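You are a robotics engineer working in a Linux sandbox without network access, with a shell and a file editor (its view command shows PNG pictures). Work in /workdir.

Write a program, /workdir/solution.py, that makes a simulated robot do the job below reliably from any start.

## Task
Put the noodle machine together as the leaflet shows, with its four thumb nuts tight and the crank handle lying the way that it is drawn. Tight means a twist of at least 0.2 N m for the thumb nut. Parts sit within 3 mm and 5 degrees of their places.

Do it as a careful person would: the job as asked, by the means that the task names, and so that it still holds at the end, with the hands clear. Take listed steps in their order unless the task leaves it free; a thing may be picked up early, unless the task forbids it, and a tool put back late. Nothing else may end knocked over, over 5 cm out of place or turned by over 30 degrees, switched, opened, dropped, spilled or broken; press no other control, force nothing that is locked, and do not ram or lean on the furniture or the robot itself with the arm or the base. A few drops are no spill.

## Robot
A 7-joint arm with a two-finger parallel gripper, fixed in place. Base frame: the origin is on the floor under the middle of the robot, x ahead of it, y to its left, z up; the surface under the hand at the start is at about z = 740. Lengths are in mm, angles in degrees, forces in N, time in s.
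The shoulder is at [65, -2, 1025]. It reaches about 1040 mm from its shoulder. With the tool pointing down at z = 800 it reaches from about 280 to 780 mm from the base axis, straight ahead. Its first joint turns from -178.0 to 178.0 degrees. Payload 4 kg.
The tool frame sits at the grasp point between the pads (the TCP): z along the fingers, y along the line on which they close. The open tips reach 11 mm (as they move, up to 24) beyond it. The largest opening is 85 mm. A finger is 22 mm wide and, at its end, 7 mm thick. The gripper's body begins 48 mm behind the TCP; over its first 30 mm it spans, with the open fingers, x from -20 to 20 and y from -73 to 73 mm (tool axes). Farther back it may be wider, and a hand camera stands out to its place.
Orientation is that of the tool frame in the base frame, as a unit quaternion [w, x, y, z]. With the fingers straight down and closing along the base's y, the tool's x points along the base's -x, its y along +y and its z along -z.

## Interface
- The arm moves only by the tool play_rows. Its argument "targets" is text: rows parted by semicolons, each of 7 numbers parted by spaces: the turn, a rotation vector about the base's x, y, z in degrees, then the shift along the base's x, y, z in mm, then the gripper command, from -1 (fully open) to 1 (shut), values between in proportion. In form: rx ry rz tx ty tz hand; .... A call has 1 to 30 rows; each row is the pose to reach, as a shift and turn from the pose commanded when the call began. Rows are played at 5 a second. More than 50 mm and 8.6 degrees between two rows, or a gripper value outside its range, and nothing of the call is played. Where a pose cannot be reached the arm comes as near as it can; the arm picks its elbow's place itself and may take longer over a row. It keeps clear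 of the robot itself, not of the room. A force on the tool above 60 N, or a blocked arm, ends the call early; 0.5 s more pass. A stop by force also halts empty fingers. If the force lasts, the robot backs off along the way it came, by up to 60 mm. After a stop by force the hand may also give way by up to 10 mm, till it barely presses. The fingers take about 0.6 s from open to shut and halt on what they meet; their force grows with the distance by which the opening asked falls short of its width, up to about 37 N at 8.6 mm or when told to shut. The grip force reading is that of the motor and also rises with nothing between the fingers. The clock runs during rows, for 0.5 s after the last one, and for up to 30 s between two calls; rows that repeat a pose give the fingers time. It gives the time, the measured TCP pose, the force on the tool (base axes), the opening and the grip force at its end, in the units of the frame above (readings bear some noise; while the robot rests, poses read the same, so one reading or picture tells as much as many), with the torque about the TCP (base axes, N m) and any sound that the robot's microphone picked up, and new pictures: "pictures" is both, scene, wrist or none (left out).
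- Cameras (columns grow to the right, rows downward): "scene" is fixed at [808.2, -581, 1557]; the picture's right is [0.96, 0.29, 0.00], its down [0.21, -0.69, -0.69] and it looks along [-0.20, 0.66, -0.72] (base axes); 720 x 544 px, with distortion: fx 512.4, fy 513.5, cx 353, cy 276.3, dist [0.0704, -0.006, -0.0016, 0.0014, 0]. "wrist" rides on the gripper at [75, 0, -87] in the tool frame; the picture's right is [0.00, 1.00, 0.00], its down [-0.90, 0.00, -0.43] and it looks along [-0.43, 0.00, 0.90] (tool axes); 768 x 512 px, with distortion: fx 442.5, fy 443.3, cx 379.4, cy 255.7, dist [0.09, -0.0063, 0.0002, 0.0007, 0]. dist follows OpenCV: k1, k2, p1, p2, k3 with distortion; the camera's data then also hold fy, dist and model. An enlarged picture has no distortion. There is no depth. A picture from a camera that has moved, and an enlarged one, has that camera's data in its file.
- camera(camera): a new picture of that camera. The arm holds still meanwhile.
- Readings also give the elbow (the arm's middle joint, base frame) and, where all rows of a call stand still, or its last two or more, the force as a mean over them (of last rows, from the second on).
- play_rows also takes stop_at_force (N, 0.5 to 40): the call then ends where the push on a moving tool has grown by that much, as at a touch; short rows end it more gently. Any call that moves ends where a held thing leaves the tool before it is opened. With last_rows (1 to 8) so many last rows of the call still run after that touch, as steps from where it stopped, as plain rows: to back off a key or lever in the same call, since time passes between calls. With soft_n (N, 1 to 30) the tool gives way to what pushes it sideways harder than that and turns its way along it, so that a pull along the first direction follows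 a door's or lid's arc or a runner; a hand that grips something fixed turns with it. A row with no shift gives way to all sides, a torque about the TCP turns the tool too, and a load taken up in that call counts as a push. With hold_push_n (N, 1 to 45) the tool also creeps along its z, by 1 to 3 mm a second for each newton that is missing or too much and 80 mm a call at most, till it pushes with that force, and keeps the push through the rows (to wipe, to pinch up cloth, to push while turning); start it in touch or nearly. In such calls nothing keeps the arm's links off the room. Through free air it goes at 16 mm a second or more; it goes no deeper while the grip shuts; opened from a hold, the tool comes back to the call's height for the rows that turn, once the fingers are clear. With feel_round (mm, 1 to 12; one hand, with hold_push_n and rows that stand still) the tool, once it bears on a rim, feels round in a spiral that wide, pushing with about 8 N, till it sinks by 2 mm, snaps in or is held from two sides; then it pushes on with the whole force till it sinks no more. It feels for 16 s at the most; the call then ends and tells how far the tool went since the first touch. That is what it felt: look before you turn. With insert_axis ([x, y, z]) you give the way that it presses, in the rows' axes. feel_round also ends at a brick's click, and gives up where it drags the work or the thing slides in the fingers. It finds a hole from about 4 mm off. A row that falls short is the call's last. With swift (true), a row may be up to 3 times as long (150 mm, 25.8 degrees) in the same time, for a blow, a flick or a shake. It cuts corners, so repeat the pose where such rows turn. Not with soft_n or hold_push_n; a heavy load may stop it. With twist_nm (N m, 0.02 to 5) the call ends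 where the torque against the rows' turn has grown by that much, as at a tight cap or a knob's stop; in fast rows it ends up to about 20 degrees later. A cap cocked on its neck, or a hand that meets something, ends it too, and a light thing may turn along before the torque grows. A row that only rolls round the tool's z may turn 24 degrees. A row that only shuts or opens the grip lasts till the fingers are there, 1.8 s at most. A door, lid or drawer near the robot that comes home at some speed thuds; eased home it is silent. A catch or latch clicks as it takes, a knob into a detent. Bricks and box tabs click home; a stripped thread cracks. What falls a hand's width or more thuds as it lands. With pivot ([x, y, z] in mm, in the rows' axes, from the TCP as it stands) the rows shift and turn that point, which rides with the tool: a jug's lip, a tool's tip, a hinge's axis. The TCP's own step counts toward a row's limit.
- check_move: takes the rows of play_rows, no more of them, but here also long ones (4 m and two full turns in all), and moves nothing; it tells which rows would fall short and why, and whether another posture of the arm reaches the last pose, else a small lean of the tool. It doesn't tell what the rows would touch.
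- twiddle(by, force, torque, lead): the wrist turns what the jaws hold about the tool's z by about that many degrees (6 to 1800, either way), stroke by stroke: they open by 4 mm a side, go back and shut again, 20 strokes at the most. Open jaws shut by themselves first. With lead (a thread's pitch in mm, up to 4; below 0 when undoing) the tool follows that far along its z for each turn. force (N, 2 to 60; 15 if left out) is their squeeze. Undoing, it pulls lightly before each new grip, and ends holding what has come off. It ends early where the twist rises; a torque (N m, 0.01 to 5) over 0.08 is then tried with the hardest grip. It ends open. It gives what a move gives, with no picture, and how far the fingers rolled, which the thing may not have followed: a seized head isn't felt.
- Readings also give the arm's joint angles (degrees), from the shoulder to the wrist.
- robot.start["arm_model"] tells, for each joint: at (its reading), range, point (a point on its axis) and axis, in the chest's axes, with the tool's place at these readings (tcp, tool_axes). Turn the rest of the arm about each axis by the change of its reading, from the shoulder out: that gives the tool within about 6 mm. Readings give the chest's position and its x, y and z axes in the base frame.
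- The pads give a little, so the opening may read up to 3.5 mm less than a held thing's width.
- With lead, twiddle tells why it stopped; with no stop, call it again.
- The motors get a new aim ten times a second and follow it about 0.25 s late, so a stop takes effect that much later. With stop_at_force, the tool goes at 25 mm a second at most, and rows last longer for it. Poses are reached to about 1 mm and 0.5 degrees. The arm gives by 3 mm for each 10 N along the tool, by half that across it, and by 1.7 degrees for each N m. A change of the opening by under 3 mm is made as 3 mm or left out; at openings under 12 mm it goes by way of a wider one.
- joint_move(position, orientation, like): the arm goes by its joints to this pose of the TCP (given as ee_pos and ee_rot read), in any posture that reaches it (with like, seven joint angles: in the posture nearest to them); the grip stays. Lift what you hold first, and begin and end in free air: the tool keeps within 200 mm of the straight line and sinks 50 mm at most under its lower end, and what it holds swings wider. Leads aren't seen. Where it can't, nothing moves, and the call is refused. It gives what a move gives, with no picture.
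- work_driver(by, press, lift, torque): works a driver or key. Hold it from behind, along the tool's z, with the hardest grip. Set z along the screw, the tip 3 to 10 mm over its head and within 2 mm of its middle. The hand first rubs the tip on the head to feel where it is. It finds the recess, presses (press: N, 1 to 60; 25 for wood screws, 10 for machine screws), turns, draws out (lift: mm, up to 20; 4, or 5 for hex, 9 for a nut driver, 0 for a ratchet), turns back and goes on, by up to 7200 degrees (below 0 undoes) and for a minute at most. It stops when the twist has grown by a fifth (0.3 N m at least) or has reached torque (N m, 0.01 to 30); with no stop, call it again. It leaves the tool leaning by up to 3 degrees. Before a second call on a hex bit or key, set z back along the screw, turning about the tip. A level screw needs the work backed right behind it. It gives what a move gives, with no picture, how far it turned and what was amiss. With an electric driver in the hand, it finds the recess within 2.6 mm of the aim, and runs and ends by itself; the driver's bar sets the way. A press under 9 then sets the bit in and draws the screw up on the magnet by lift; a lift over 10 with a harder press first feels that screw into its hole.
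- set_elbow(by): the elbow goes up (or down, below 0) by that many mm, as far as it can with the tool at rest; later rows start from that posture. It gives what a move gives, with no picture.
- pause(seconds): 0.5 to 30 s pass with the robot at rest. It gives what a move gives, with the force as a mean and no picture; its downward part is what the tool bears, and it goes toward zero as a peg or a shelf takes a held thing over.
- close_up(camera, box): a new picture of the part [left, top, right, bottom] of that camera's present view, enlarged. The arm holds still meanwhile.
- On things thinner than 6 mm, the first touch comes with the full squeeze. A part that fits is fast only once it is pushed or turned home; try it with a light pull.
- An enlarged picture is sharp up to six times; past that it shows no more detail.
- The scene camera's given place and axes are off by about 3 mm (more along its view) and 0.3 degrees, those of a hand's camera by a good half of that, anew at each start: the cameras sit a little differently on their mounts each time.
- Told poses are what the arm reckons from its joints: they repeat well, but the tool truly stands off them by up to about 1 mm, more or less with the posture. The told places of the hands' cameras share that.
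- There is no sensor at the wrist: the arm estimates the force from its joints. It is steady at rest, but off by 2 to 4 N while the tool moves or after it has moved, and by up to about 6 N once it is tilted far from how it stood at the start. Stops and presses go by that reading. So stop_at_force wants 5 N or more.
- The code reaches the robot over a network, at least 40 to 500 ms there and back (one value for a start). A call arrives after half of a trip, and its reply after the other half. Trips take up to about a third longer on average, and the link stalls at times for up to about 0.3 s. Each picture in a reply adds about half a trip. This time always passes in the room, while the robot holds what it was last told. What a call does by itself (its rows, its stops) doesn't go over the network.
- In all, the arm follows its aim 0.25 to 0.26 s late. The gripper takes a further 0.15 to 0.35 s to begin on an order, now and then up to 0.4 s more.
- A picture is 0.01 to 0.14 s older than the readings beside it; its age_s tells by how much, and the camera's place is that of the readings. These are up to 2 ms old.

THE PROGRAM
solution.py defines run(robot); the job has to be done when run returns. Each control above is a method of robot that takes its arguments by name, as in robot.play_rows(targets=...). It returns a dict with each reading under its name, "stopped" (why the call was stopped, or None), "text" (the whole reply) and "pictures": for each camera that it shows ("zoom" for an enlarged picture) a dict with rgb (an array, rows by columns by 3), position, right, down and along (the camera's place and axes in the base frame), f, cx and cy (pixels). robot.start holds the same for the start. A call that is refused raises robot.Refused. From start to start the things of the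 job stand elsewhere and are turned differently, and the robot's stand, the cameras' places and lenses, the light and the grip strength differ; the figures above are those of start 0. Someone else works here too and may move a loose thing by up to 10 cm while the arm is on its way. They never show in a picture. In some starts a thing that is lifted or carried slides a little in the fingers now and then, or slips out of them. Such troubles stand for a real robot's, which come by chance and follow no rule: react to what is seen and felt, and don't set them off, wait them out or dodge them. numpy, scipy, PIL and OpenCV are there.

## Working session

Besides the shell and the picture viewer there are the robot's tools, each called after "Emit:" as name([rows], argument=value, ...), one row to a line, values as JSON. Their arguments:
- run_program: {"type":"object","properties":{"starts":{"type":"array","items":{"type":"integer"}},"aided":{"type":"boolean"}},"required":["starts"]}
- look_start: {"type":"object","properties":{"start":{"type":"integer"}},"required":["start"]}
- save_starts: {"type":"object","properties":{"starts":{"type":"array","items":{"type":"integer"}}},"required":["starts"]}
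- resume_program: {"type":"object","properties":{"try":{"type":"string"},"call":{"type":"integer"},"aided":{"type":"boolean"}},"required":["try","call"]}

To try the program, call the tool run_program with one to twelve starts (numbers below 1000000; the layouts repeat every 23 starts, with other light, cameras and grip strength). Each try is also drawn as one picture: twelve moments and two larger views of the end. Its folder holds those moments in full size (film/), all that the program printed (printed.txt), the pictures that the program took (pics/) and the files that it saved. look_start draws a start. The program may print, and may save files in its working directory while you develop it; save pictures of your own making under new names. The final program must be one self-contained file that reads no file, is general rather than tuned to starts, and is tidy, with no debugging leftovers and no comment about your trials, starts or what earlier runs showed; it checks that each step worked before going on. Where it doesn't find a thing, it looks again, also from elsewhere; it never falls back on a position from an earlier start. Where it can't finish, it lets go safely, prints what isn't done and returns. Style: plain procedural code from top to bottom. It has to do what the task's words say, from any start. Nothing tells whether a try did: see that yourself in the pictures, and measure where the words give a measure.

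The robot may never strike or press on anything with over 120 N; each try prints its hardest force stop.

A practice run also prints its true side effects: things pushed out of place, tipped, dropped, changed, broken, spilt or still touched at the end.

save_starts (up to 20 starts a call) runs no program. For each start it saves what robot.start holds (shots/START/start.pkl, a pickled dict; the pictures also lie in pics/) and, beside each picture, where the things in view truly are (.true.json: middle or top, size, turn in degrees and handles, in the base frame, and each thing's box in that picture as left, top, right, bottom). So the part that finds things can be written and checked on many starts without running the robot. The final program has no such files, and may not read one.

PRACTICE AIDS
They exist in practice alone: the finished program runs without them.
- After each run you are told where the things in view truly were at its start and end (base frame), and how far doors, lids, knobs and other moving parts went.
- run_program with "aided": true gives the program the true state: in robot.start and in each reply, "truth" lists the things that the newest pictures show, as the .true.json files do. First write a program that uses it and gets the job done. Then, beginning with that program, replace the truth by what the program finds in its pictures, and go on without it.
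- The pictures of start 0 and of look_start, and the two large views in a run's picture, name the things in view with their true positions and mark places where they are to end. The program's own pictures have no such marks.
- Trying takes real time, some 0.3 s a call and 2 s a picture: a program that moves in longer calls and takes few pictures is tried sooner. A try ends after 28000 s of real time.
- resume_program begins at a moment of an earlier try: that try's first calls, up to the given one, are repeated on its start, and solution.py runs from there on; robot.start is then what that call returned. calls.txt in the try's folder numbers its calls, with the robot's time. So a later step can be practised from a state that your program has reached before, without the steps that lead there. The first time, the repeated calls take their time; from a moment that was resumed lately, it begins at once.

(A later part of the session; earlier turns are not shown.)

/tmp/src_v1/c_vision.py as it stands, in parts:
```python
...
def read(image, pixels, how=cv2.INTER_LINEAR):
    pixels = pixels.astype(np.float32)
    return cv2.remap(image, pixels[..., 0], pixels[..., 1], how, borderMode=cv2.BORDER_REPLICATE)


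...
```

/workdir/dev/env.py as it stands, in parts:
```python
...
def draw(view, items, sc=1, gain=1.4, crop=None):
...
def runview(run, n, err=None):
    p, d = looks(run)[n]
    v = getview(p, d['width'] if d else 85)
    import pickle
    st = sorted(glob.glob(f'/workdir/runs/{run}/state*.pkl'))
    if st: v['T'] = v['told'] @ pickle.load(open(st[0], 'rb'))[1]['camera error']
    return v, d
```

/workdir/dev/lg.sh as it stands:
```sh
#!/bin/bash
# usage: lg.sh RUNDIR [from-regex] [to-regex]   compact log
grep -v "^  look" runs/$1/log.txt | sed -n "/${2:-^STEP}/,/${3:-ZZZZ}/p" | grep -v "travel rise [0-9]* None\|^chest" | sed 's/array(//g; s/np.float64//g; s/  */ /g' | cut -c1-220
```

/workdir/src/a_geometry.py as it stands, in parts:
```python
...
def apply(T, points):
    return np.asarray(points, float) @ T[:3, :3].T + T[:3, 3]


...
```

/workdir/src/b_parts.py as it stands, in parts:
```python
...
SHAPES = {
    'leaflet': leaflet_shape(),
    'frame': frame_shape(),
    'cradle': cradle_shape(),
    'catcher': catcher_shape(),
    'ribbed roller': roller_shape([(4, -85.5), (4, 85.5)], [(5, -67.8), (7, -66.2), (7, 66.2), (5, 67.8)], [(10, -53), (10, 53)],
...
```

View /tmp/hulls0.png

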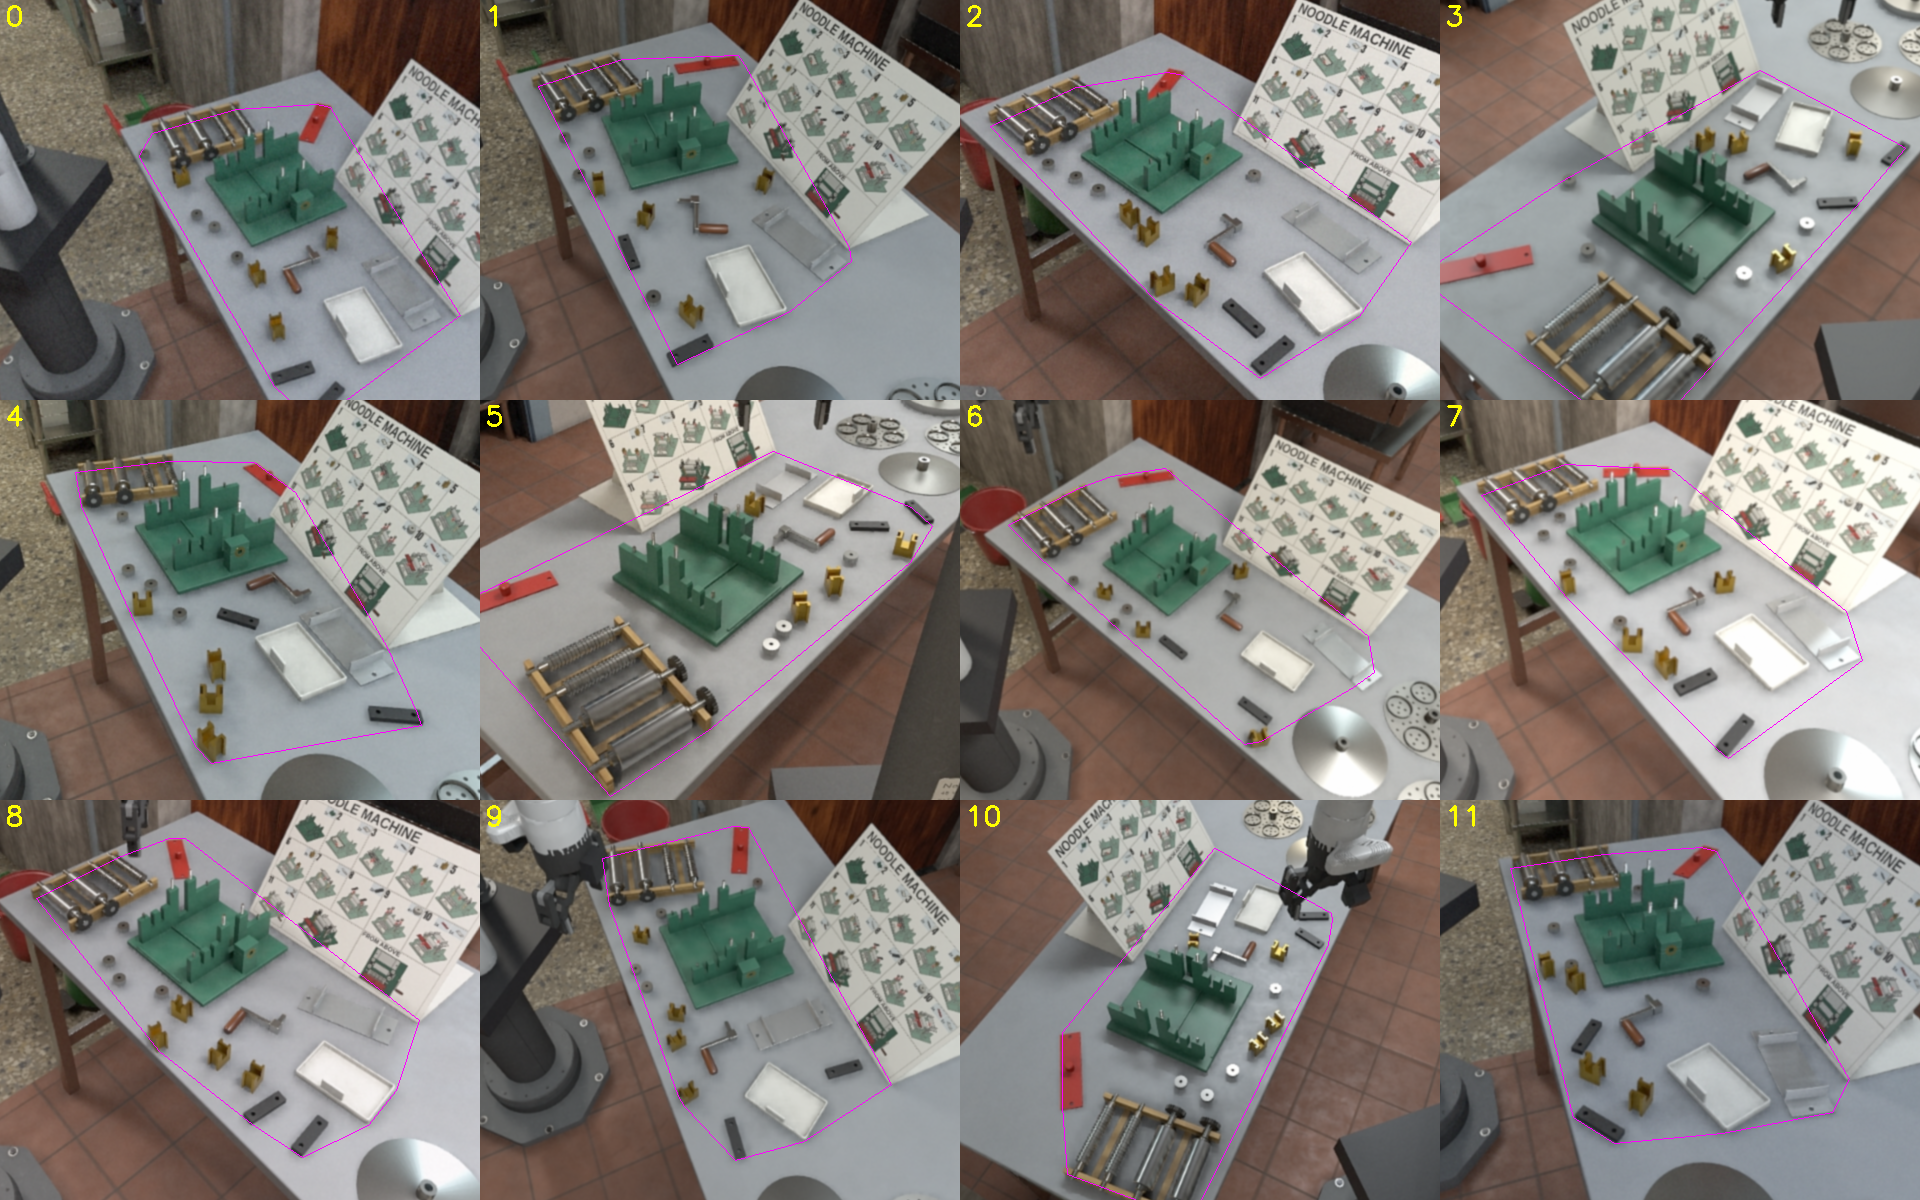

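View /tmp/hulls1.png

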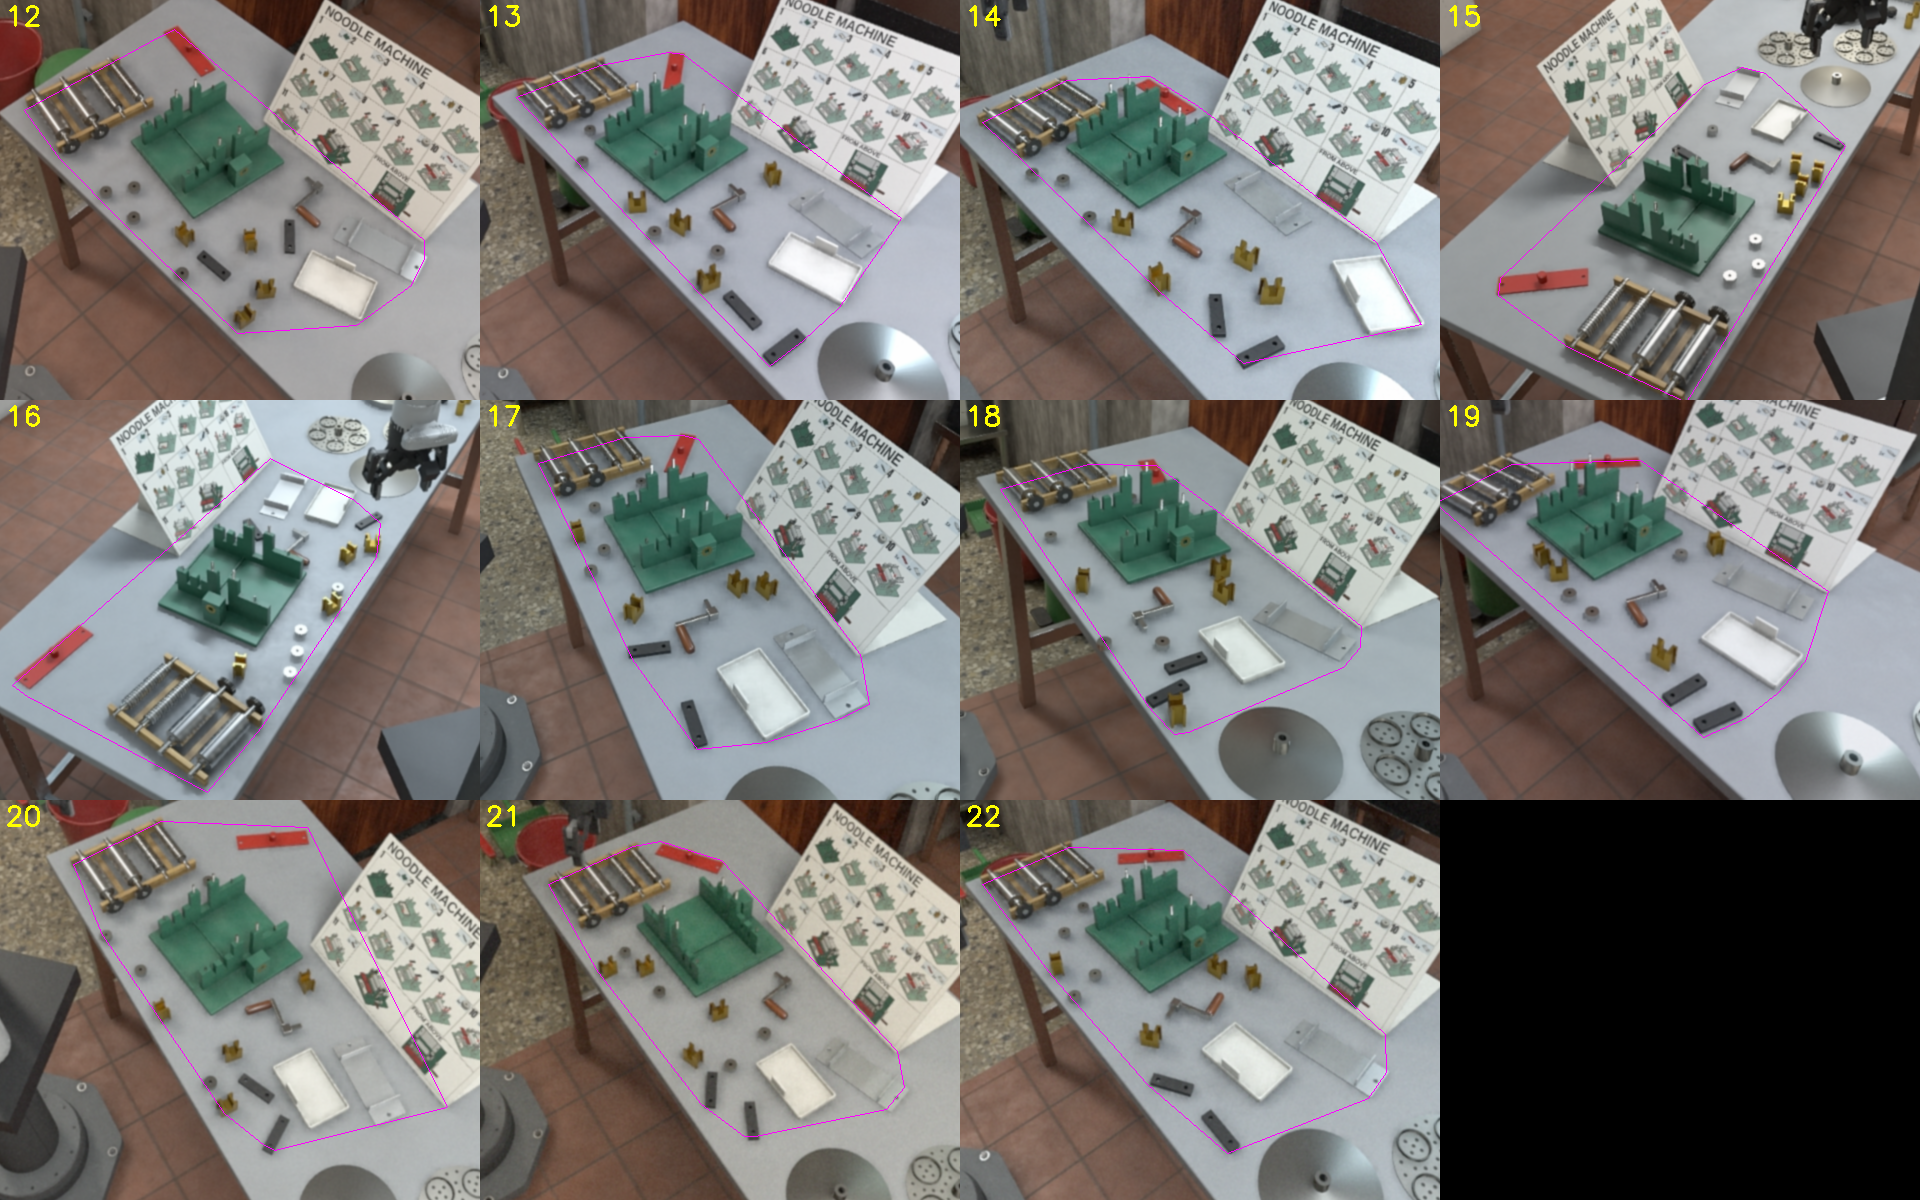

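```bash
cd /workdir && dev/lg.sh 016_start3 "^STEP thumb" "^STEP finger" | grep -v "load\|along\|frame\|rival" ; grep -n "twiddle" runs/016_start3/calls.txt | head -5; grep -c . runs/016_start3/calls.txt; tail -5 runs/016_start3/calls.txt | cut -c1-200
```

```text
STEP thumb nut (-75, -24.5, 121) staging False cost 0.0 lean 0 drop 0 opening 45 width 25.3 [328. 583. 740.] t=591
 sight thumb nut [ 0. -0.5 0. -0. -0. -0.3] 0.49
 down False [ 0.1 -0.3 0.5 0.2 0.1 0.2]
 closed 24.9 27.8 [ 0.5 -0.6 0.7 0.3 0. 0.1] [0.0, 0.1, -1.2]
 lifted 24.9 [0.6, -0.8, -2.3] None
 placed True [ 0.6 -0.4 5.3] [0.6, 0.7, 0.4]
 twiddle [319.3 467. 892.8] 900.0 None
 twiddle [319.2 466.6 892.1] 1800.0 None
 twiddle [319.1 466.5 891.3] 2408.0 None
 twiddle [319.1 466.3 891.1] 2983.0 None
 twiddle [318.9 466.3 890.3] 3526.0 None
 twiddle [318.9 466.1 890.2] 3950.0 the twist at the wrist rose to the torque asked for
 tight True
 check [-0.5 0.2 1.4 0. -0.5 0. ] 0.63 height -0.1 0.59 133
STEP thumb nut (-75, 24.5, 121) staging False cost 0.0 lean 0 drop 0 opening 45 width 25.3 [259. 324. 740.] t=1027
 sight thumb nut [ 0.3 -0.5 -0. 0. -0. 0.6] 0.45
 down False [-0.1 -0. -0.2 0.2 -0.1 0. ]
 closed 25.5 27.8 [ 0.2 -0.4 -0.1 -0.1 -0.1 0. ] [0.0, 0.0, -1.5]
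 lifted 25.5 [1.1, 0.4, -2.2] None
 placed True [-0.2 0.1 5.5] [0.4, -0.2, 0.9]
 twiddle [353.3 500.7 893.9] 800.0 None
 twiddle [353.6 501.1 893.1] 1700.0 None
 twiddle [353.9 502.6 892.4] 2420.0 None
 twiddle [352.2 501.2 892.1] 2838.0 the twist at the wrist rose to the torque asked for
 tight True
 check [ 0.2 -0.1 0.5 -0.1 -0. -0. ] 0.41 height 0.2 0.4 132
STEP thumb nut (75, -24.5, 121) staging False cost 0.1 lean 0 drop 0 opening 45 width 25.3 [359. 197. 740.] t=1318
 sight thumb nut [ 0.4 -0.7 -0. -0. -0. -0. ] 0.54
 down False [ 0.1 -0.3 -0.7 0.1 0.2 -0.2]
 closed 24.9 28.1 [ 0.5 -0.1 -0.4 0.4 -0.1 -0.2] [1.1, 1.3, -0.7]
 lifted 24.9 [0.4, 0.1, -2.1] None
 travel rise 25 stopped in row 5: the held thing left the tool; the commanded pose is now the measured one [156. 12.9] [ 48. 16. 16. 108. -5. 56. -87.]
 SLIPPED 0.0 24.9 [371. 217. 944.] st position: [-0.0, -0.1, 1024.7]
heard: thud
stopped in row 5: the held thing left the tool; the commanded pose is now the measured one
TROUBLE the thumb nut slipped out of the fingers t=1339
 review crank handle [ 0.3 0.2 -0. 0. -0. -0.4] 0.39
 find thumb nut [(464, 138, 0, 0.61), (229, 201, 0, 0.15)]
STEP thumb nut (75, -24.5, 121) staging False cost 0.0 lean 0 drop 0 opening 45 width 25.3 [464. 138. 740.] t=1345
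 sight thumb nut [-0. -4.2 -0. -0. 0. 0.3] 0.41
 down False [ 0.2 -0.4 -0.2 -0.2 -0.2 0.2]
 closed 25.5 27.8 [-0.5 0.3 0.4 -0.1 -0.1 -0.3] [1.2, 0.8, -0.8]
 lifted 25.5 [0.6, 0.8, -2.7] None
 placed True [ 0.4 -0.5 10.1] [0.5, 1.0, -0.9]
 twiddle [425.9 360.4 902.7] 110.0 the grip shut on nothing
 tight False
 check [ 0.1 -0.3 1.6 -0.1 -0.2 -0. ] 0.33 height 2.4 0.32 132
STEP thumb nut (75, 24.5, 121) staging True cost 0.7 lean 16 drop 0 opening 45 width 25.3 [497. 619. 740.] t=1404
 sight thumb nut [ 0. -0.2 -0. -0. 0. -0.2] 0.5
 down False [-0.1 -0.4 -0.4 0.1 0.2 -0. ]
 closed 25.3 27.5 [-0.2 0.1 -0.3 0.1 -0.3 0. ] [0.4, 0.9, -2.2]
 lifted 25.3 [0.6, 1.5, -2.5] None
 set down False [-0.2 0.7 0. ]
STEP thumb nut (75, 24.5, 121) staging False cost 0.0 lean 0 drop 0 opening 45 width 25.3 [336. 608. 740.] t=1437
 sight thumb nut [-0.2 0.7 0. -0. -0. -0.2] 0.58
 down False [ 0.5 -0.1 0.6 -0.1 0. -0.1]
 closed 25.3 28.0 [ 0.3 0.3 0.1 0.6 -0. 0.4] [0.7, -0.3, -0.9]
 lifted 25.3 [0.2, 0.7, -2.2] None
 placed True [-0. 0.7 7.9] [0.4, 0.6, 0.6]
 twiddle [460.2 395.2 895.6] 910.0 None
 twiddle [459.9 394.9 894.8] 1810.0 None
 twiddle [459.3 395. 894.9] 2408.0 it turns too hard, or the strokes slip, at about 0.37 N m
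 tight False
 check [ 0.2 -0.4 0.2 -0.4 0.1 0. ] 0.43 height -0.1 0.39 133
STEP finger guard (0, -100, 74) staging False cost 0.8 lean 24 drop 0 opening 37 width 17.6 [316. 763. 740.] t=1685
309:309 691.0 s twiddle
310:310 763.6 s twiddle
311:311 830.7 s twiddle
312:312 899.2 s twiddle
313:313 964.5 s twiddle
525
521 1867.6 s play_rows
522 1869.2 s play_rows
523 1871.1 s play_rows
524 1871.5 s camera
525 1873.9 s play_rows
```

```bash
cd /workdir && for r in 016_start1 016_start2 016_start3 016_start4 016_start5 016_start6; do echo == $r; grep -c "^STEP" runs/$r/log.txt; grep -B7 "SLIPPED" runs/$r/log.txt | grep -v "^chest\|^elbow\|^joint" | cut -c1-200 | grep "closed\|lifted\|SLIPPED\|travel\|look"; done; grep -h "twiddle" runs/01[2345]*/log.txt | cut -c1-200 | head -30
```

```text
== 016_start1
3
  closed 24.3 29.4 [ 0.1  0.2  0.8  0.1 -0.2  0. ] [0.0, 0.8, -0.7]
  lifted 24.3 [-1.0, 1.4, -4.2] None
  travel rise 25 stopped in row 4: the held thing left the tool; the commanded pose is now the measured one [242.5 174.3] [ 46.  48. -20.  56.  15.  78.  71.]
  SLIPPED 0.0 24.3 [420. 493. 932.]  -120.0]
== 016_start2
6
== 016_start3
21
  look 62 t=1322.5
  closed 24.9 28.1 [ 0.5 -0.1 -0.4  0.4 -0.1 -0.2] [1.1, 1.3, -0.7]
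  lifted 24.9 [0.4, 0.1, -2.1] None
  travel rise 25 stopped in row 5: the held thing left the tool; the commanded pose is now the measured one [156.   12.9] [ 48.  16.  16. 108.  -5.  56. -87.]
  SLIPPED 0.0 24.9 [371. 217. 944.] st position: [-0.0, -0.1, 1024.7]
  look 85 t=1794.9
  closed 7.9 27.6 [ 0.3  0.5  0.8 -0.2  0.3  0.2] [0.9, 0.6, 0.2]
  lifted 7.9 [0.8, 0.3, -2.8] None
  travel rise 0 stopped in row 7: the held thing left the tool; the commanded pose is now the measured one [23.7 62.4] [ 31.  38.   7. 101.  -6.  41.  47.]
  SLIPPED 0.0 7.9 [480. 207. 807.] 0]
== 016_start4
6
== 016_start5
9
  travel rise 25 None [0.9 0.2] [ 54.  30. -20. 113.  15.  40.  41.]
  look 30 t=318.2
  closed 37.6 41.8 [ 0.3 -0.2  0.1 -0.   0.4 -0. ] [0.0, -0.5, 2.7]
  SLIPPED 1.5 37.6 [206. 365. 814.] , -180.0]
== 016_start6
19
  twiddle [-1.1  0.9  8.2] time: 539.7
  twiddle [-1.2  0.4  6.3] time: 612.9
  twiddle [-0.8  0.9  5.2] time: 675.3
  twiddle [-2.1  0.7  0.9] time: 766.7
  twiddle [-2.2  1.4 -1.4] time: 838.5
  twiddle [-2.7  1.4 -2.3] time: 890.4
  twiddle [-1.6  1.1  2.5] time: 979.9
  twiddle [-1.9  0.8  0.4] time: 1052.2
  twiddle [-2.1  1.1 -0.2] time: 1104.1
  twiddle [-0.2  0.2  2.2] time: 1199.7
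  twiddle [0.  0.  0.3] time: 1259.0
  twiddle [ 0.2  0.2 -1.6] time: 1324.2
```

```bash
cd /workdir && for r in 016_start1 016_start2 016_start4 016_start5 016_start6; do echo == $r; cut -c1-200 runs/$r/printed.txt | tail -8; done; dev/lg.sh 016_start6 "^STEP thumb" | grep -v "load\|along\|frame\|rival\|down\|lifted" | head -70
```

```text
== 016_start1
ribbed roller: the ribbed roller slipped out of the fingers
ribbed roller: the ribbed roller is not to be found
ribbed roller: the ribbed roller is not to be found
ribbed roller: the ribbed roller is not to be found
Not done: ribbed roller, bearing block, bearing block, smooth roller, bearing block, bearing block, smooth roller, clamp bar, clamp bar, thumb nut, thumb nut, thumb nut, thumb nut, finger guard, feed 
== 016_start2
ribbed roller: the arm was stopped on its way
ribbed roller: the arm was stopped on its way
ribbed roller: the arm was stopped on its way
ribbed roller: the arm was stopped on its way
Not done: ribbed roller, bearing block, bearing block, smooth roller, bearing block, bearing block, smooth roller, clamp bar, clamp bar, thumb nut, thumb nut, thumb nut, thumb nut, finger guard, feed 
== 016_start4
ribbed roller: the arm was stopped on its way
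ribbed roller: the arm was stopped on its way
ribbed roller: the arm was stopped on its way
ribbed roller: the arm was stopped on its way
Not done: ribbed roller, bearing block, bearing block, smooth roller, bearing block, bearing block, smooth roller, clamp bar, clamp bar, thumb nut, thumb nut, thumb nut, thumb nut, finger guard, feed 
== 016_start5
smooth roller: the smooth roller slipped out of the fingers
smooth roller: the smooth roller is not to be found
smooth roller: the smooth roller is not to be found
smooth roller: the smooth roller is not to be found
smooth roller: the smooth roller is not to be found
Not done: smooth roller, clamp bar, clamp bar, thumb nut, thumb nut, thumb nut, thumb nut, finger guard, feed chute, crank handle
== 016_start6
clamp bar: the fingers missed the clamp bar
feed chute: the feed chute does not go in
feed chute: something is in the way on the table
feed chute: something is in the way on the table
feed chute: something is in the way on the table
Not done: feed chute, crank handle
STEP thumb nut (-75, -24.5, 121) staging False cost 0.0 lean 0 drop 0 opening 45 width 25.3 [449. 135. 740.] t=522
 sight thumb nut [-1. -0.5 -0. -0. -0. -0.7] 0.6
 closed 25.6 26.4 [-0.4 -0.3 -0.6 -0.3 -0.2 0. ] [0.6, 1.1, -0.7]
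 placed True [ 0.3 -0.2 6.1] [-0.8, -0.9, 0.8]
 twiddle [476.8 335.6 894.8] 830.0 None
 twiddle [477. 335.8 895.3] 1730.0 None
 twiddle [477.1 335.4 894.9] 2191.0 the twist at the wrist rose to the torque asked for
 tight True
 check [-0. -0.1 -0.1 0.1 -0. -0. ] 0.46 height -0.2 0.45 133
STEP thumb nut (-75, 24.5, 121) staging False cost 0.0 lean 0 drop 0 opening 45 width 25.3 [498. 448. 740.] t=741
 sight thumb nut [-0.1 -0.1 -0. -0. -0. -0.1] 0.57
 closed 25.3 27.3 [-0.4 0.1 -0.9 0. 0.3 -0.5] [-0.5, -0.6, 0.6]
 placed True [ 0.2 -0.1 6.1] [-1.5, -1.3, -1.2]
 twiddle [513.1 369.7 894.8] 910.0 None
 twiddle [513.5 369.5 894.9] 1810.0 None
 twiddle [512. 369.7 894.8] 2176.0 the twist at the wrist rose to the torque asked for
 tight True
 check [ 0. -0.2 0. 0.1 0.1 -0. ] 0.53 height 0.3 0.52 132
STEP thumb nut (75, -24.5, 121) staging False cost 0.0 lean 0 drop 0 opening 45 width 25.3 [420. 94. 740.] t=961
 sight thumb nut [-1.1 -0.2 -0. -0. -0. -0.4] 0.57
 closed 25.6 26.7 [-0. 0. -0.1 -0. -0. -0.2] [-1.9, 0.8, -0.8]
 placed True [-0.7 -0.3 6.2] [-0.7, -0.2, 0.2]
 twiddle [580.9 226.8 894.6] 810.0 None
 twiddle [581.2 226.8 894.2] 1710.0 None
 twiddle [579.9 227.2 894.8] 2250.0 the twist at the wrist rose to the torque asked for
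 tight True
 check [ 0.1 -0. 0.8 0. 0.2 0. ] 0.55 height 0.7 0.54 133
STEP thumb nut (75, 24.5, 121) staging False cost 0.3 lean 0 drop 0 opening 45 width 25.3 [315. 228. 740.] t=1188
 sight thumb nut [-1.2 -0.7 -0. -0. -0. 0.6] 0.5
 closed 25.6 27.3 [ 0.5 -0.2 -0.6 -0.1 -0.5 0.1] [-0.1, -0.4, -0.3]
 placed True [-0.2 -0.6 6.4] [-1.6, -1.9, -0.3]
 twiddle [616. 261.4 894.8] 790.0 None
 twiddle [615.8 261. 894.5] 1690.0 None
 twiddle [615.8 261.3 893.1] 2243.0 the twist at the wrist rose to the torque asked for
 tight True
 check [ 0. -0.1 0.4 -0. -0. 0. ] 0.51 height 0.6 0.51 133
STEP finger guard (0, -100, 74) staging False cost 0.5 lean 16 drop 0 opening 37 width 17.6 [506. 626. 740.] t=1416
 sight finger guard [-0.6 0.1 0.3 -0. 0. 0. ] 0.7
 closed 17.6 27.1 [ 0.9 -0. -1.2 -0.1 0.2 -0.4] [-1.0, -0.7, -0.6]
 placed False [-0. 0.9 1.9] [-2.6, 1.6, 7.5]
 check [-0.1 1. 1.7 0.2 0.4 -0.1] 0.73 height -0.7 0.48 309
STEP feed chute (0, 72, 70) staging True cost 3.8 lean 32 drop 0 opening 23 width 3.0 [924. -3. 740.] t=1450
 sight feed chute [ 0.2 -0. -0.5 0. -0. -0. ] 0.59
 closed 3.8 23.8 [ 0.5 0.4 0.4 0. -0.6 -0. ] [0.0, 1.7, -2.1]
STEP feed chute (0, 72, 70) staging False cost 2.2 lean 8 drop 0 opening 23 width 3.0 [800. 16. 740.] t=1488
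 sight feed chute [ 0.5 0.1 0.1 -0. -0. 0.1] 0.42
 closed 3.8 23.9 [0.4 0.3 0.3 0.2 0. 0.2] [0.2, -1.4, -0.7]
 placed True [-1.3 3.7 6.7] [-2.2, 0.6, -0.6]
 placed True [-0.6 -0.5 7.3] [-1.3, 0.1, -1.7]
 felt [-0.3 -1.2 7.6] None
 placed True [-0.5 0.4 15.5] [-2.1, 0.0, -2.6]
 felt [-0.4 -1.2 6.7] None
 placed True [-0.3 -0.1 8.2] [-1.4, 0.5, -1.7]
 felt [-0.5 -1.4 7.9] stopped in row 5: it sank and bears again, or is held from two sides; the commanded pose is now the measured one
TROUBLE the feed chute does not go in t=1597
TROUBLE something is in the way on the table t=1607
TROUBLE something is in the way on the table t=1615
TROUBLE something is in the way on the table t=1622
```

```bash
cd /workdir && dev/lg.sh 016_start6 "^STEP clamp" "^STEP thumb" | grep -v "frame\|rival" | head -40; dev/lg.sh 016_start6 "^STEP feed" | head -40; grep -n "twiddle" -A8 runs/012_start0/printed.txt | head -30
```

```text
STEP clamp bar (-75, 0, 111) staging False cost 0.4 lean 8 drop 0 opening 85 width 71.8 [ 711. -130. 740.] t=431
 sight clamp bar [ 0.1 -0.2 0. 0. -0. 0.2] 0.72
 down False [-0.4 -0.6 0. 0.2 0.1 -0.3]
 closed 0.0 19.2 [ 2.3 -0.4 -6.8 -0.3 0.3 -0.2] [-1.5, 1.9, 7.6]
TROUBLE the fingers missed the clamp bar t=448
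 review clamp bar [ 0. -0. 0. -0. -0. -0.] 0.0
 find clamp bar [(747, -87, 34, 0.74), (450, -170, 47, 0.2)]
STEP clamp bar (-75, 0, 111) staging False cost 0.4 lean 8 drop 0 opening 85 width 71.8 [747. -87. 740.] t=454
 sight clamp bar [ 0.3 0. 0. 0. -0. -0.1] 0.72
 down False [-0.9 0.3 0.3 -0.1 0.1 0.5]
 closed 72.0 26.6 [-0.5 0.4 0.1 -0.1 0.1 -0.1] [-0.6, -0.1, -0.1]
 lifted 72.0 [-0.5, -0.4, -1.8] None
 load [([ 0. , 1. , 1.2, -0.3, 1.9, -0.1]), 0.77), ([ 0. , 1. , 1.2, -0.3, 1.9, -0.1]), 0.77)]
 along -0.8 aside 1.2 -> [ 0.4 1. 0.6 -0.3 1.9 -0.1]
 load [([ 0.3, 0.8, 0.7, -0.3, -1.3, -0.2]), 0.77), ([ 0.3, 0.8, 0.7, -0.3, -1.4, -0.2]), 0.77)]
 along -0.5 aside 1.1 -> [ 0.6 0.9 0.4 -0.3 -1.3 -0.2]
 load [([ 0.1, 1.1, 0.9, -0.4, -1.3, -0.1]), 0.78), ([ 0.1, 1.1, 0.9, -0.4, -1.3, -0.1]), 0.78)]
 along -0.7 aside 1.3 -> [ 0.5 1.1 0.4 -0.4 -1.3 -0.1]
 placed False [-0.8 -0.3 -0.5] [0.2, -0.2, 1.1]
 check [-0.4 0.1 0.3 0.1 1. 0.1] 0.74 height 1.0 0.69 256
STEP clamp bar (75, 0, 111) staging False cost 0.4 lean 8 drop 0 opening 85 width 71.8 [552. 28. 740.] t=490
 sight clamp bar [-0.2 -0.2 0. -0. -0. -0.2] 0.73
 down False [-0.1 -0.1 -0.1 0.1 -0.1 0.1]
 closed 72.0 26.1 [-0.2 -0. -0.5 -0.3 0.3 -0.3] [-0.2, 0.0, 0.2]
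 lifted 72.0 [-0.6, -0.3, -2.4] None
 load [([-0.6, 1. , 1.4, -0.2, -0.9, -0. ]), 0.67), ([-0.6, 1. , 1.4, -0.1, -0.9, 0. ]), 0.67)]
 along -1.5 aside 1.1 -> [ 0.2 1. 0.4 -0.2 -0.9 -0. ]
 load [([-0.8, 0.4, 1. , 0. , -1.2, 0.2]), 0.7), ([-0.9, 0.4, 1. , 0. , -1.2, 0.2]), 0.7)]
 along -1.3 aside 0.4 -> [-0.1 0.4 0. 0. -1.2 0.2]
 placed False [0.6 0.3 0.1] [-1.6, -1.4, 0.8]
 check [ 0.3 0.4 -0.5 0.2 0.9 -0.3] 0.67 height -1.6 0.58 256
STEP thumb nut (-75, -24.5, 121) staging False cost 0.0 lean 0 drop 0 opening 45 width 25.3 [449. 135. 740.] t=522
STEP feed chute (0, 72, 70) staging True cost 3.8 lean 32 drop 0 opening 23 width 3.0 [924. -3. 740.] t=1450
 rival [-1.7 -0. -0.4 0. -0. -0. ] 0.65
 sight feed chute [ 0.2 -0. -0.5 0. -0. -0. ] 0.59
 down False [ 0.8 0.3 -0.3 0.1 0.2 0.2]
 closed 3.8 23.8 [ 0.5 0.4 0.4 0. -0.6 -0. ] [0.0, 1.7, -2.1]
 lifted 3.8 [-0.1, 0.4, -3.1] None
 load [([ 0.8, 0.1, -2.7, 1.7, 0. , 0.7]), 0.64), ([ 0.9, 0.1, -2.8, 1.7, 0.1, 0.7]), 0.64)]
 along 1.8 aside 0.7 -> [ 0.3 0.3 -1.9 1.7 0. 0.7]
 set down False [0.4 0.3 2. ]
STEP feed chute (0, 72, 70) staging False cost 2.2 lean 8 drop 0 opening 23 width 3.0 [800. 16. 740.] t=1488
 rival [ 3.3 0.1 0. -0. -0. 0.1] 0.48
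 sight feed chute [ 0.5 0.1 0.1 -0. -0. 0.1] 0.42
 down False [-0. -0.9 -0.4 -0.1 -0.2 0.2]
 closed 3.8 23.9 [0.4 0.3 0.3 0.2 0. 0.2] [0.2, -1.4, -0.7]
 lifted 3.8 [0.2, 0.2, -2.0] None
 load [([ 2. , 0.3, -5.2, -1.3, 2.4, -0.8]), 0.59), ([ 5.6, 0. , -7.9, 0. , -18.4, -0.1]), 0.73)]
 along 6.6 aside 1.2 -> [ 4.1 -0.5 -5.4 0. -18.4 -0.1]
 frame [ 0.1 0.12 0.44 -0. -0. -0.1 ] 0.55
 load [([ 6.1, 0.3, -6.2, 0.2, -18.8, -0.2]), 0.78), ([ 6.5, 0.3, -7.5, 0.3, -17.5, -0.2]), 0.78)]
 along 5.6 aside 1.3 -> [ 4.9 -0.1 -4.2 0.2 -18.8 -0.2]
 frame [0.74 0.61 0.32 0. 0. 0.21] 0.63
 load [([ 6. , 0. , -6.3, 0.1, -19. , -0.1]), 0.79), ([ 7.2, -0.1, -8.6, 0.7, -19.1, 0.1]), 0.79)]
 along 5.5 aside 1.4 -> [ 4.9 -0.3 -4.5 0.1 -19. -0.1]
 frame [-0.45 -0.09 0.39 0. 0. 0.04] 0.67
 load [([ 5.5, -0.1, -6. , 0.2, -19.6, -0.2]), 0.72), ([ 6.5, -0.3, -7.9, 0.8, -19.6, 0. ]), 0.72)]
 along 5.0 aside 1.2 -> [ 4.4 -0.5 -4.1 0.2 -19.6 -0.2]
 frame [-0.06 0.21 0.36 0. 0. -0.05] 0.63
 placed True [-1.3 3.7 6.7] [-2.2, 0.6, -0.6]
 load [([ 1.7, 0.1, -6.9, 0.2, -20.5, -0. ]), 0.81), ([ 1.9, 0.1, -7.3, 0.3, -20.5, 0. ]), 0.82)]
 along 3.2 aside 3.2 -> [ 1.6 0. -6.6 0.2 -20.5 -0. ]
 frame [-0.07 -0.28 0.05 0. -0. -0.09] 0.63
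 placed True [-0.6 -0.5 7.3] [-1.3, 0.1, -1.7]
 felt [-0.3 -1.2 7.6] None
 load [([ 2.2, -0.3, -7.5, 0.4, -20.9, 0.3]), 0.83), ([ 2.3, -0.3, -7.6, 0.4, -20.9, 0.3]), 0.83)]
 along 4.9 aside 3.8 -> [ 2. -0.3 -7.1 0.4 -20.9 0.3]
 frame [-0.22 0.12 0.42 0. 0. 0.04] 0.71
 load [([ 1.7, -0.1, -6.4, 0.6, -20.6, 0.3]), 0.81), ([ 1.6, -0.1, -6.3, 0.5, -20.6, 0.3]), 0.81)]
 along 3.8 aside 3.5 -> [ 1.5 -0.1 -6.1 0.6 -20.6 0.3]
 frame [-0.14 0.09 0.14 0. 0. -0.02] 0.72
 placed True [-0.5 0.4 15.5] [-2.1, 0.0, -2.6]
```

```bash
cd /workdir && cat dev/bundle.py dev/fit_parts.py | head -120; grep -n "look\|STEP" runs/016_start6/log.txt | sed -n '/STEP feed/,$p' | head -12; grep -n "look\|STEP" runs/016_start3/log.txt | sed -n '/STEP feed/,$p' | head -32
```

```text
# parametric bundle fit of dimensions (development only)
exec(open('/workdir/dev/tools.py').read()); exec(open('/workdir/src/a_geometry.py').read()); exec(open('/workdir/src/c_vision.py').read())
CAM = np.eye(4); CAM[:3,:3] = Rotation.from_matrix(np.array([[0,1,0],[-0.9031,0,-0.4294],[-0.4294,0,0.9031]]).T).as_matrix(); CAM[:3,3]=[75,0,-87]
HAND0 = hull_shape(mirrored([box(-13,13,41,53,-32,13), box(-20,20,38,75,-70,-22)],1))
def getview(path, he=None):
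    v = make_view(loadpic(path))
    if he is not None: v['T'] = v['told'] @ nudge(he)
    if 'scene' not in path: v['hand'] = [(HAND0, v['T'] @ inverse(CAM))]
    v['name']=path
    return v
def draw(view, items, sc=1, gain=1.4, crop=None):
    im = np.clip(255*(view['rgb']/255)**(1/gain),0,255).astype(np.uint8)
    im = cv2.resize(im,None,fx=sc,fy=sc,interpolation=cv2.INTER_CUBIC); allp=[]
    for shape,T in items:
        idx = visible_edges(shape,T,view,[it for it in items if it[1] is not T])
        if not len(idx): continue
        pr = edge_profiles(shape,T,view,idx,3); off,m = nearest_edges(pr,1.0); allp.append(pr['pixels'])
        for p,mm in zip(pr['pixels'],m):
            q=((p+0.5)*sc-0.5)*16
            cv2.circle(im,(int(q[0]),int(q[1])),12,(0,255,255) if mm>0.25 else (255,0,0),-1,cv2.LINE_AA,4)
    if crop and allp:
        a=np.vstack(allp); lo=np.maximum(0,(a.min(0)-crop)*sc).astype(int); hi=((a.max(0)+crop)*sc).astype(int)
        im=im[lo[1]:hi[1],lo[0]:hi[0]]
    return im
def bundle(builder, par, T, views, he, free_he=False, spacing=2.0, widths=(4,3,2.5,2,1.5,1.2,1,1), fixed=(), pose_sig=(5,5,0.01,0.001,0.001,3), vs=(0.4,0.05), psig=3.0, fsig=1e-6):
    par=dict(par); names=[n for n in par if n not in fixed]; p0=np.array([par[n] for n in names],float)
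    nv=len(views); dv=np.zeros((nv,6)); he=np.array(he,float); n=len(names); st=np.zeros(6); T0=T.copy(); he0=he.copy(); fs=0.0
    for v in views: v.setdefault('lens0',v['lens'])
    for width in widths:
        solids,marks=builder(par); shape=make_shape(solids,marks,spacing)
        src=shape['source']; ia,ib=src[:,0].astype(int),src[:,1].astype(int)
        dP=[]
        for nme in names:
            q=dict(par); q[nme]+=0.02; s2,m2=builder(q); c=np.vstack(list(s2)+list(m2))
            dP.append((c[ia]+src[:,2:3]*(c[ib]-c[ia])-shape['points'])/0.02)
        N=n+12+6*nv+1
        sig=np.r_[np.full(n,psig),pose_sig,([2,2,2,.25,.25,.25] if free_he else [1e-4]*6),np.tile([vs[0]]*3+[vs[1]]*3,nv),fsig]
        cur=np.r_[np.array([par[k] for k in names])-p0,st,he-he0,dv.ravel(),fs]
        H=np.diag(1/sig**2); b=-cur/sig**2; sc=[]
        for k,v in enumerate(views):
            v['T']=v['told']@nudge(he)@nudge(dv[k])
            L=v['lens0']; v['lens']=(L[0]*(1+fs),L[1]*(1+fs),L[2],L[3])
            idx=visible_edges(shape,T,v)
            if len(idx)<5: sc.append(0); continue
            zoom=max(1,(v['lens'][0]/443)**0.5)
            pr=edge_profiles(shape,T,v,idx,int(2.5*width*zoom)+1); off,m=nearest_edges(pr,width*zoom)
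            J=np.zeros((len(idx),N))
            for j in range(n):
                J[:,j]=((project(v,pr['points']+0.02*dP[j][idx]@T[:3,:3].T)-pr['pixels'])*pr['normal']).sum(1)/0.02
            J[:,n:n+6]=sensitivity(v,pr,T); Jc=-sensitivity(v,pr,v['T'])
            J[:,n+6:n+12]=Jc; J[:,n+12+6*k:n+18+6*k]=Jc
            J[:,-1]=((pr['pixels']-L[2:])*pr['normal']).sum(1)
            w=m*pr['weight']; H+=J.T@(J*w[:,None]); b+=J.T@(off*w); sc.append(w.sum()/pr['weight'].sum())
        d=np.linalg.solve(H,b)
        for j,k in enumerate(names): par[k]+=d[j]
        st+=d[n:n+6]; T=T0@nudge(st); he+=d[n+6:n+12]; dv+=d[n+12:-1].reshape(nv,6); fs+=d[-1]
    sd=np.sqrt(np.diag(np.linalg.inv(H)))
    print(', '.join(f'{k}={par[k]:.2f}' + ('' if sd[j]<0.3 else f'(+-{sd[j]:.1f})') for j,k in enumerate(names)))
    print('pose',T[:3,3],round(heading(T),2),'he',he,'focal %',round(100*fs,2),'scores',np.array(sc),'dv max',abs(dv).max(0))
    for k,v in enumerate(views): v['T']=v['told']@nudge(he)@nudge(dv[k])
    solids,marks=builder(par)
    return par,T,he,make_shape(solids,marks,spacing)
exec(open('/workdir/dev/bundle.py').read())
from types import SimpleNamespace as NS
def ring(r,x,y,z,n=20): return lathe([(r,z)],x,y,n)
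def block(par):
    p=NS(**par)
    half=[slab(-p.hx,p.hx,[(p.u,p.uz),(p.w,p.uz),(p.w,p.h),(p.u+p.uc,p.h),(p.u,p.h-p.uh)])]
    fl=np.array([(x,y,z) for y in (p.w,p.hy) for x,z in ((p.hx,0),(p.hx,p.h),(p.g,p.h),(p.g,p.gh),(p.g+p.gc,0))])
    return mirrored(half+mirrored([fl],0),1)+[box(-p.hx,p.hx,-p.w,p.w,0,p.uz)],[]
def bar(par):
    p=NS(**par); return [box(-p.hx,p.hx,-p.hy,p.hy,0,p.h)],[ring(p.r,0,s*p.y,p.h) for s in (1,-1)]
def guard(par):
    p=NS(**par); return [box(-p.hx,p.hx,-p.hy,p.hy,0,p.h),lathe([(p.kr,p.h),(p.kr,p.kh-2),(p.kt,p.kh)],0,p.ky)],[ring(p.r,s*p.x,p.y,p.h) for s in (1,-1)]
def chute(par):
    p=NS(**par); return [box(-p.hx,p.hx,-p.hy,p.hy,0,p.h)]+mirrored([box(p.f0,p.f1,-p.hy,p.hy,p.h,p.fh)],0),[ring(p.r,s*p.x,p.y,p.h) for s in (1,-1)]
def nut(par):
    p=NS(**par); return [lathe([(p.R,p.b),(p.R,p.h)]),lathe([(p.rb,0),(p.rb,p.b)])],[ring(p.r,0,0,p.h)]
def tray(par):
    p=NS(**par)
    return [box(-p.hx,p.hx,-p.hy,p.hy,0,p.f)]+mirrored([box(p.hx-p.t,p.hx,-p.hy,p.hy,p.f,p.h)],0)+mirrored([box(-p.hx+p.t,p.hx-p.t,p.hy-p.t,p.hy,p.f,p.h)],1)+[box(-p.tx,p.tx,p.t0,p.t1,p.h,p.th)],[]
def crank(par):
    p=NS(**par); z=9
    shaft=np.vstack([box(-p.sl+p.tl,0,-p.s,p.s,z-p.s,z+p.s),box(-p.sl,-p.sl,-p.ts,p.ts,z-p.ts,z+p.ts)[:4]])
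    return [shaft,box(0,p.hl,-p.hw,p.hw,z-p.hw,z+p.hw),box(p.a0,p.a1,p.ay,-p.hw,z-p.az,z+p.az),along_x(lathe([(p.r0,p.a1),(p.r,p.a1+p.c),(p.r,p.e-p.c),(p.r0,p.e)]),p.y,z)],[]
def smooth(par):
    p=NS(**par)
    return [along_x(lathe(q)) for q in ([(p.ra,p.x0),(p.ra,p.x1)],[(p.rt,-p.xc),(p.rc,-p.xc+p.cc),(p.rc,p.xc-p.cc),(p.rt,p.xc)],[(p.R-1,-p.xb),(p.R,1-p.xb),(p.R,p.xb-1),(p.R-1,p.xb)],[(p.rg,p.g0),(p.rg,p.g1)])],[]
def ribbed(par):
    p=NS(**par)
    return [along_x(lathe(q)) for q in ([(p.ra,-p.x1),(p.ra,p.x1)],[(p.rt,-p.xc),(p.rc,-p.xc+p.cc),(p.rc,p.xc-p.cc),(p.rt,p.xc)],[(p.R,-p.xb),(p.R,p.xb)])],[]
def rack(par):
    p=NS(**par); cuts=[(-p.hy,p.n1-p.w1),(p.n1+p.w1,p.n2-p.w1),(p.n2+p.w1,p.n3-p.w2),(p.n3+p.w2,p.n4-p.w2),(p.n4+p.w2,p.hy)]
    return mirrored([box(p.x0,p.x1,-p.hy,p.hy,0,p.nz)]+[box(p.x0,p.x1,a,b,p.nz,p.h) for a,b in cuts],0)+mirrored([box(-p.x0,p.x0,p.c0,p.c1,0,p.ch)],1),[]
he6=pickle.load(open('/tmp/frame3.pkl','rb'))[2]; he7=pickle.load(open('/tmp/frame4.pkl','rb'))[2]
A='runs/006_start0/pics/'; B='runs/007_start3/pics/'
jobs={
'block':(block,dict(hx=11,hy=17,h=39,u=6.5,uz=18,w=12,uc=2,uh=4,g=6.6,gh=4,gc=1.5),pose(614,-15,740,-134),A,(80,86,92,98,104,110),('hy',)),
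'bar':(bar,dict(hx=10,hy=36,h=10,r=3.7,y=24.6),pose(731,-183,740,-54),A,(155,160,166),('hy',)),
'guard':(guard,dict(hx=84,hy=21,h=3,kr=8,kh=24,kt=7,ky=0,r=3.7,x=75.5,y=0),pose(607,511,740,87),A,(181,187),('hx',)),
'nut':(nut,dict(R=12.8,b=3,h=15,rb=9,r=3.3),pose(488,83,740,0),A,(115,121,126),('h',)),
'crank':(crank,dict(sl=24,tl=3,s=4,ts=2.5,hl=16,hw=9,a0=8,a1=15,ay=-74,az=7,r0=6.5,r=9,c=5,e=70,y=-65),pose(694,32,740,-50)@pose(-23,32.5),A,(132,138,144,149),('hw',)),
'chute':(chute,dict(hx=84,hy=32,h=3,f0=54,f1=57,fh=24,r=3.7,x=75.5,y=0),pose(703,226,740,-38),B,(61,67,73),('hx',)),
'tray':(tray,dict(hx=67,hy=43,f=2,t=3,h=14,tx=20,t0=-43,t1=-38,th=36),pose(613,145,740,-26),B,(31,37,43,49,55),('hx',)),
'smooth':(smooth,dict(ra=5.8,x0=-91,x1=97,rt=7,rc=10,xc=63,cc=2,R=18.5,xb=57,rg=18.5,g0=87,g1=95),pose(342,356,764,-47)@pose(-3),A,(50,56,62,68,74),('x0','x1')),
'ribbed':(ribbed,dict(ra=3.8,x1=86,rt=5,rc=7,xc=68,cc=2,R=11.5,xb=56),pose(388,401,762,-48),A,(50,56,62,68,74),('x1',)),
'rack':(rack,dict(hy=116,x0=70.5,x1=80.5,nz=18,h=26,n1=-98,n2=-27,n3=37,n4=94,w1=7,w2=5,c0=53,c1=65,ch=8),pose(359,377,740,-48),A,(50,56,62,68,74),('ch',)),
}
import sys
ims=[]
for name in sys.argv[1:]:
    fn,par,T,P,ids,fixed=jobs[name]; he=he6 if P==A else he7
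    views=[getview(P+f'{i:03d}_zoom',he) for i in ids]
    shape=make_shape(*fn(par),1.5)
    T,q=fit(shape,T,views,[3,3,2,.01,.01,2],[2.5,2.5,2,0,0,1.5]); print(name,round(q,2))
    par,T,_,shape=bundle(fn,par,T,views,he,False,1.2,widths=(2,1.5,1.2,1,1,0.8),fixed=fixed,pose_sig=(3,3,2,0.01,0.01,2),vs=(0.8,0.05),psig=2.0)
    im=draw(views[1],[(shape,T)],1,crop=20); ims.append(im)
save('/tmp/a.png',*ims,axis=1)
414:STEP feed chute (0, 72, 70) staging True cost 3.8 lean 32 drop 0 opening 23 width 3.0 [924.  -3. 740.] t=1450
416:  look 79 t=1465.5
423:  look 80 t=1480.4
427:STEP feed chute (0, 72, 70) staging False cost 2.2 lean 8 drop 0 opening 23 width 3.0 [800.  16. 740.] t=1488
429:  look 81 t=1494.0
436:  look 82 t=1509.9
440:  look 83 t=1517.1
444:  look 84 t=1520.0
448:  look 85 t=1522.8
453:  look 86 t=1529.5
459:  look 87 t=1553.4
463:  look 88 t=1557.7
431:STEP feed chute (0, 72, 70) staging False cost 2.2 lean 8 drop 0 opening 23 width 3.0 [703. 226. 740.] t=1734
433:  look 80 t=1745.4
440:  look 81 t=1764.0
444:  look 82 t=1772.2
448:  look 83 t=1776.5
453:  look 84 t=1786.9
456:STEP crank handle (128, 0, 49) staging True cost 0.7 lean 0 drop 0 opening 27 width 7.0 [458. 195. 740.] t=1787
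458:  look 85 t=1794.9
471:  look 86 t=1817.4
473:STEP crank handle (128, 0, 49) staging False cost 1.5 lean 16 drop 0 opening 27 width 7.0 [475. 166. 740.] t=1817
475:  look 87 t=1827.3
482:  look 88 t=1849.0
486:  look 89 t=1859.2
491:  look 90 t=1871.1
```

```bash
cd /workdir && export OMP_NUM_THREADS=1 OPENBLAS_NUM_THREADS=1 && cat > /tmp/ch.py <<'E'
exec(open('/workdir/dev/env.py').read())
ims=[]
for run,n in (('016_start3',80),('016_start3',81),('016_start3',84),('016_start6',79),('016_start6',81),('016_start6',82)):
    v,d=runview(run,n)
    T=np.array(d['held'][1]) if d['held'] else [np.array(T) for nm,l,T in d['known'] if nm=='feed chute'][0]
    print([x for x in d['truth'] if 'chute' in x['name']][:1], apply(T,SHAPES['feed chute']['middle']).round(1))
    ims.append(draw(v,[(SHAPES['feed chute'],T)],1,gain=1.2)[:,64:704])
cv2.imwrite('/tmp/a.png',np.vstack([np.hstack(ims[:3]),np.hstack(ims[3:])])[...,::-1])
E
python3 /tmp/ch.py
```

```text
[{'name': 'feed chute', 'centre': [703.0, 226.0, 752.0], 'size': [168.0, 64.0, 24.0], 'yaw': -38.0, 'tilt': 0, 'foot_top_z': [740.0, 764.0]}] [703.4 226.4 752.1]
[{'name': 'feed chute', 'centre': [439.0, 483.0, 902.0], 'size': [168.0, 64.0, 24.0], 'yaw': -45.0, 'tilt': 0, 'foot_top_z': [889.0, 914.0]}] [440.  482.1 900.9]
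[{'name': 'feed chute', 'centre': [440.0, 482.0, 822.0], 'size': [168.0, 64.0, 24.0], 'yaw': -45.0, 'tilt': 0, 'foot_top_z': [810.0, 834.0]}] [442.  479.9 824.1]
[{'name': 'feed chute', 'centre': [923.0, -3.0, 752.0], 'size': [168.0, 64.0, 24.0], 'yaw': 122.0, 'tilt': 0, 'foot_top_z': [740.0, 764.0]}] [923.7  -2.9 752. ]
[{'name': 'feed chute', 'centre': [801.0, 18.0, 752.0], 'size': [168.0, 64.0, 24.0], 'yaw': 60.0, 'tilt': 0, 'foot_top_z': [740.0, 764.0]}] [800.  16. 752.]
[{'name': 'feed chute', 'centre': [599.0, 347.0, 901.0], 'size': [168.0, 64.0, 24.0], 'yaw': 133.0, 'tilt': 0, 'foot_top_z': [889.0, 913.0]}] [598.2 348.4 901.2]
```

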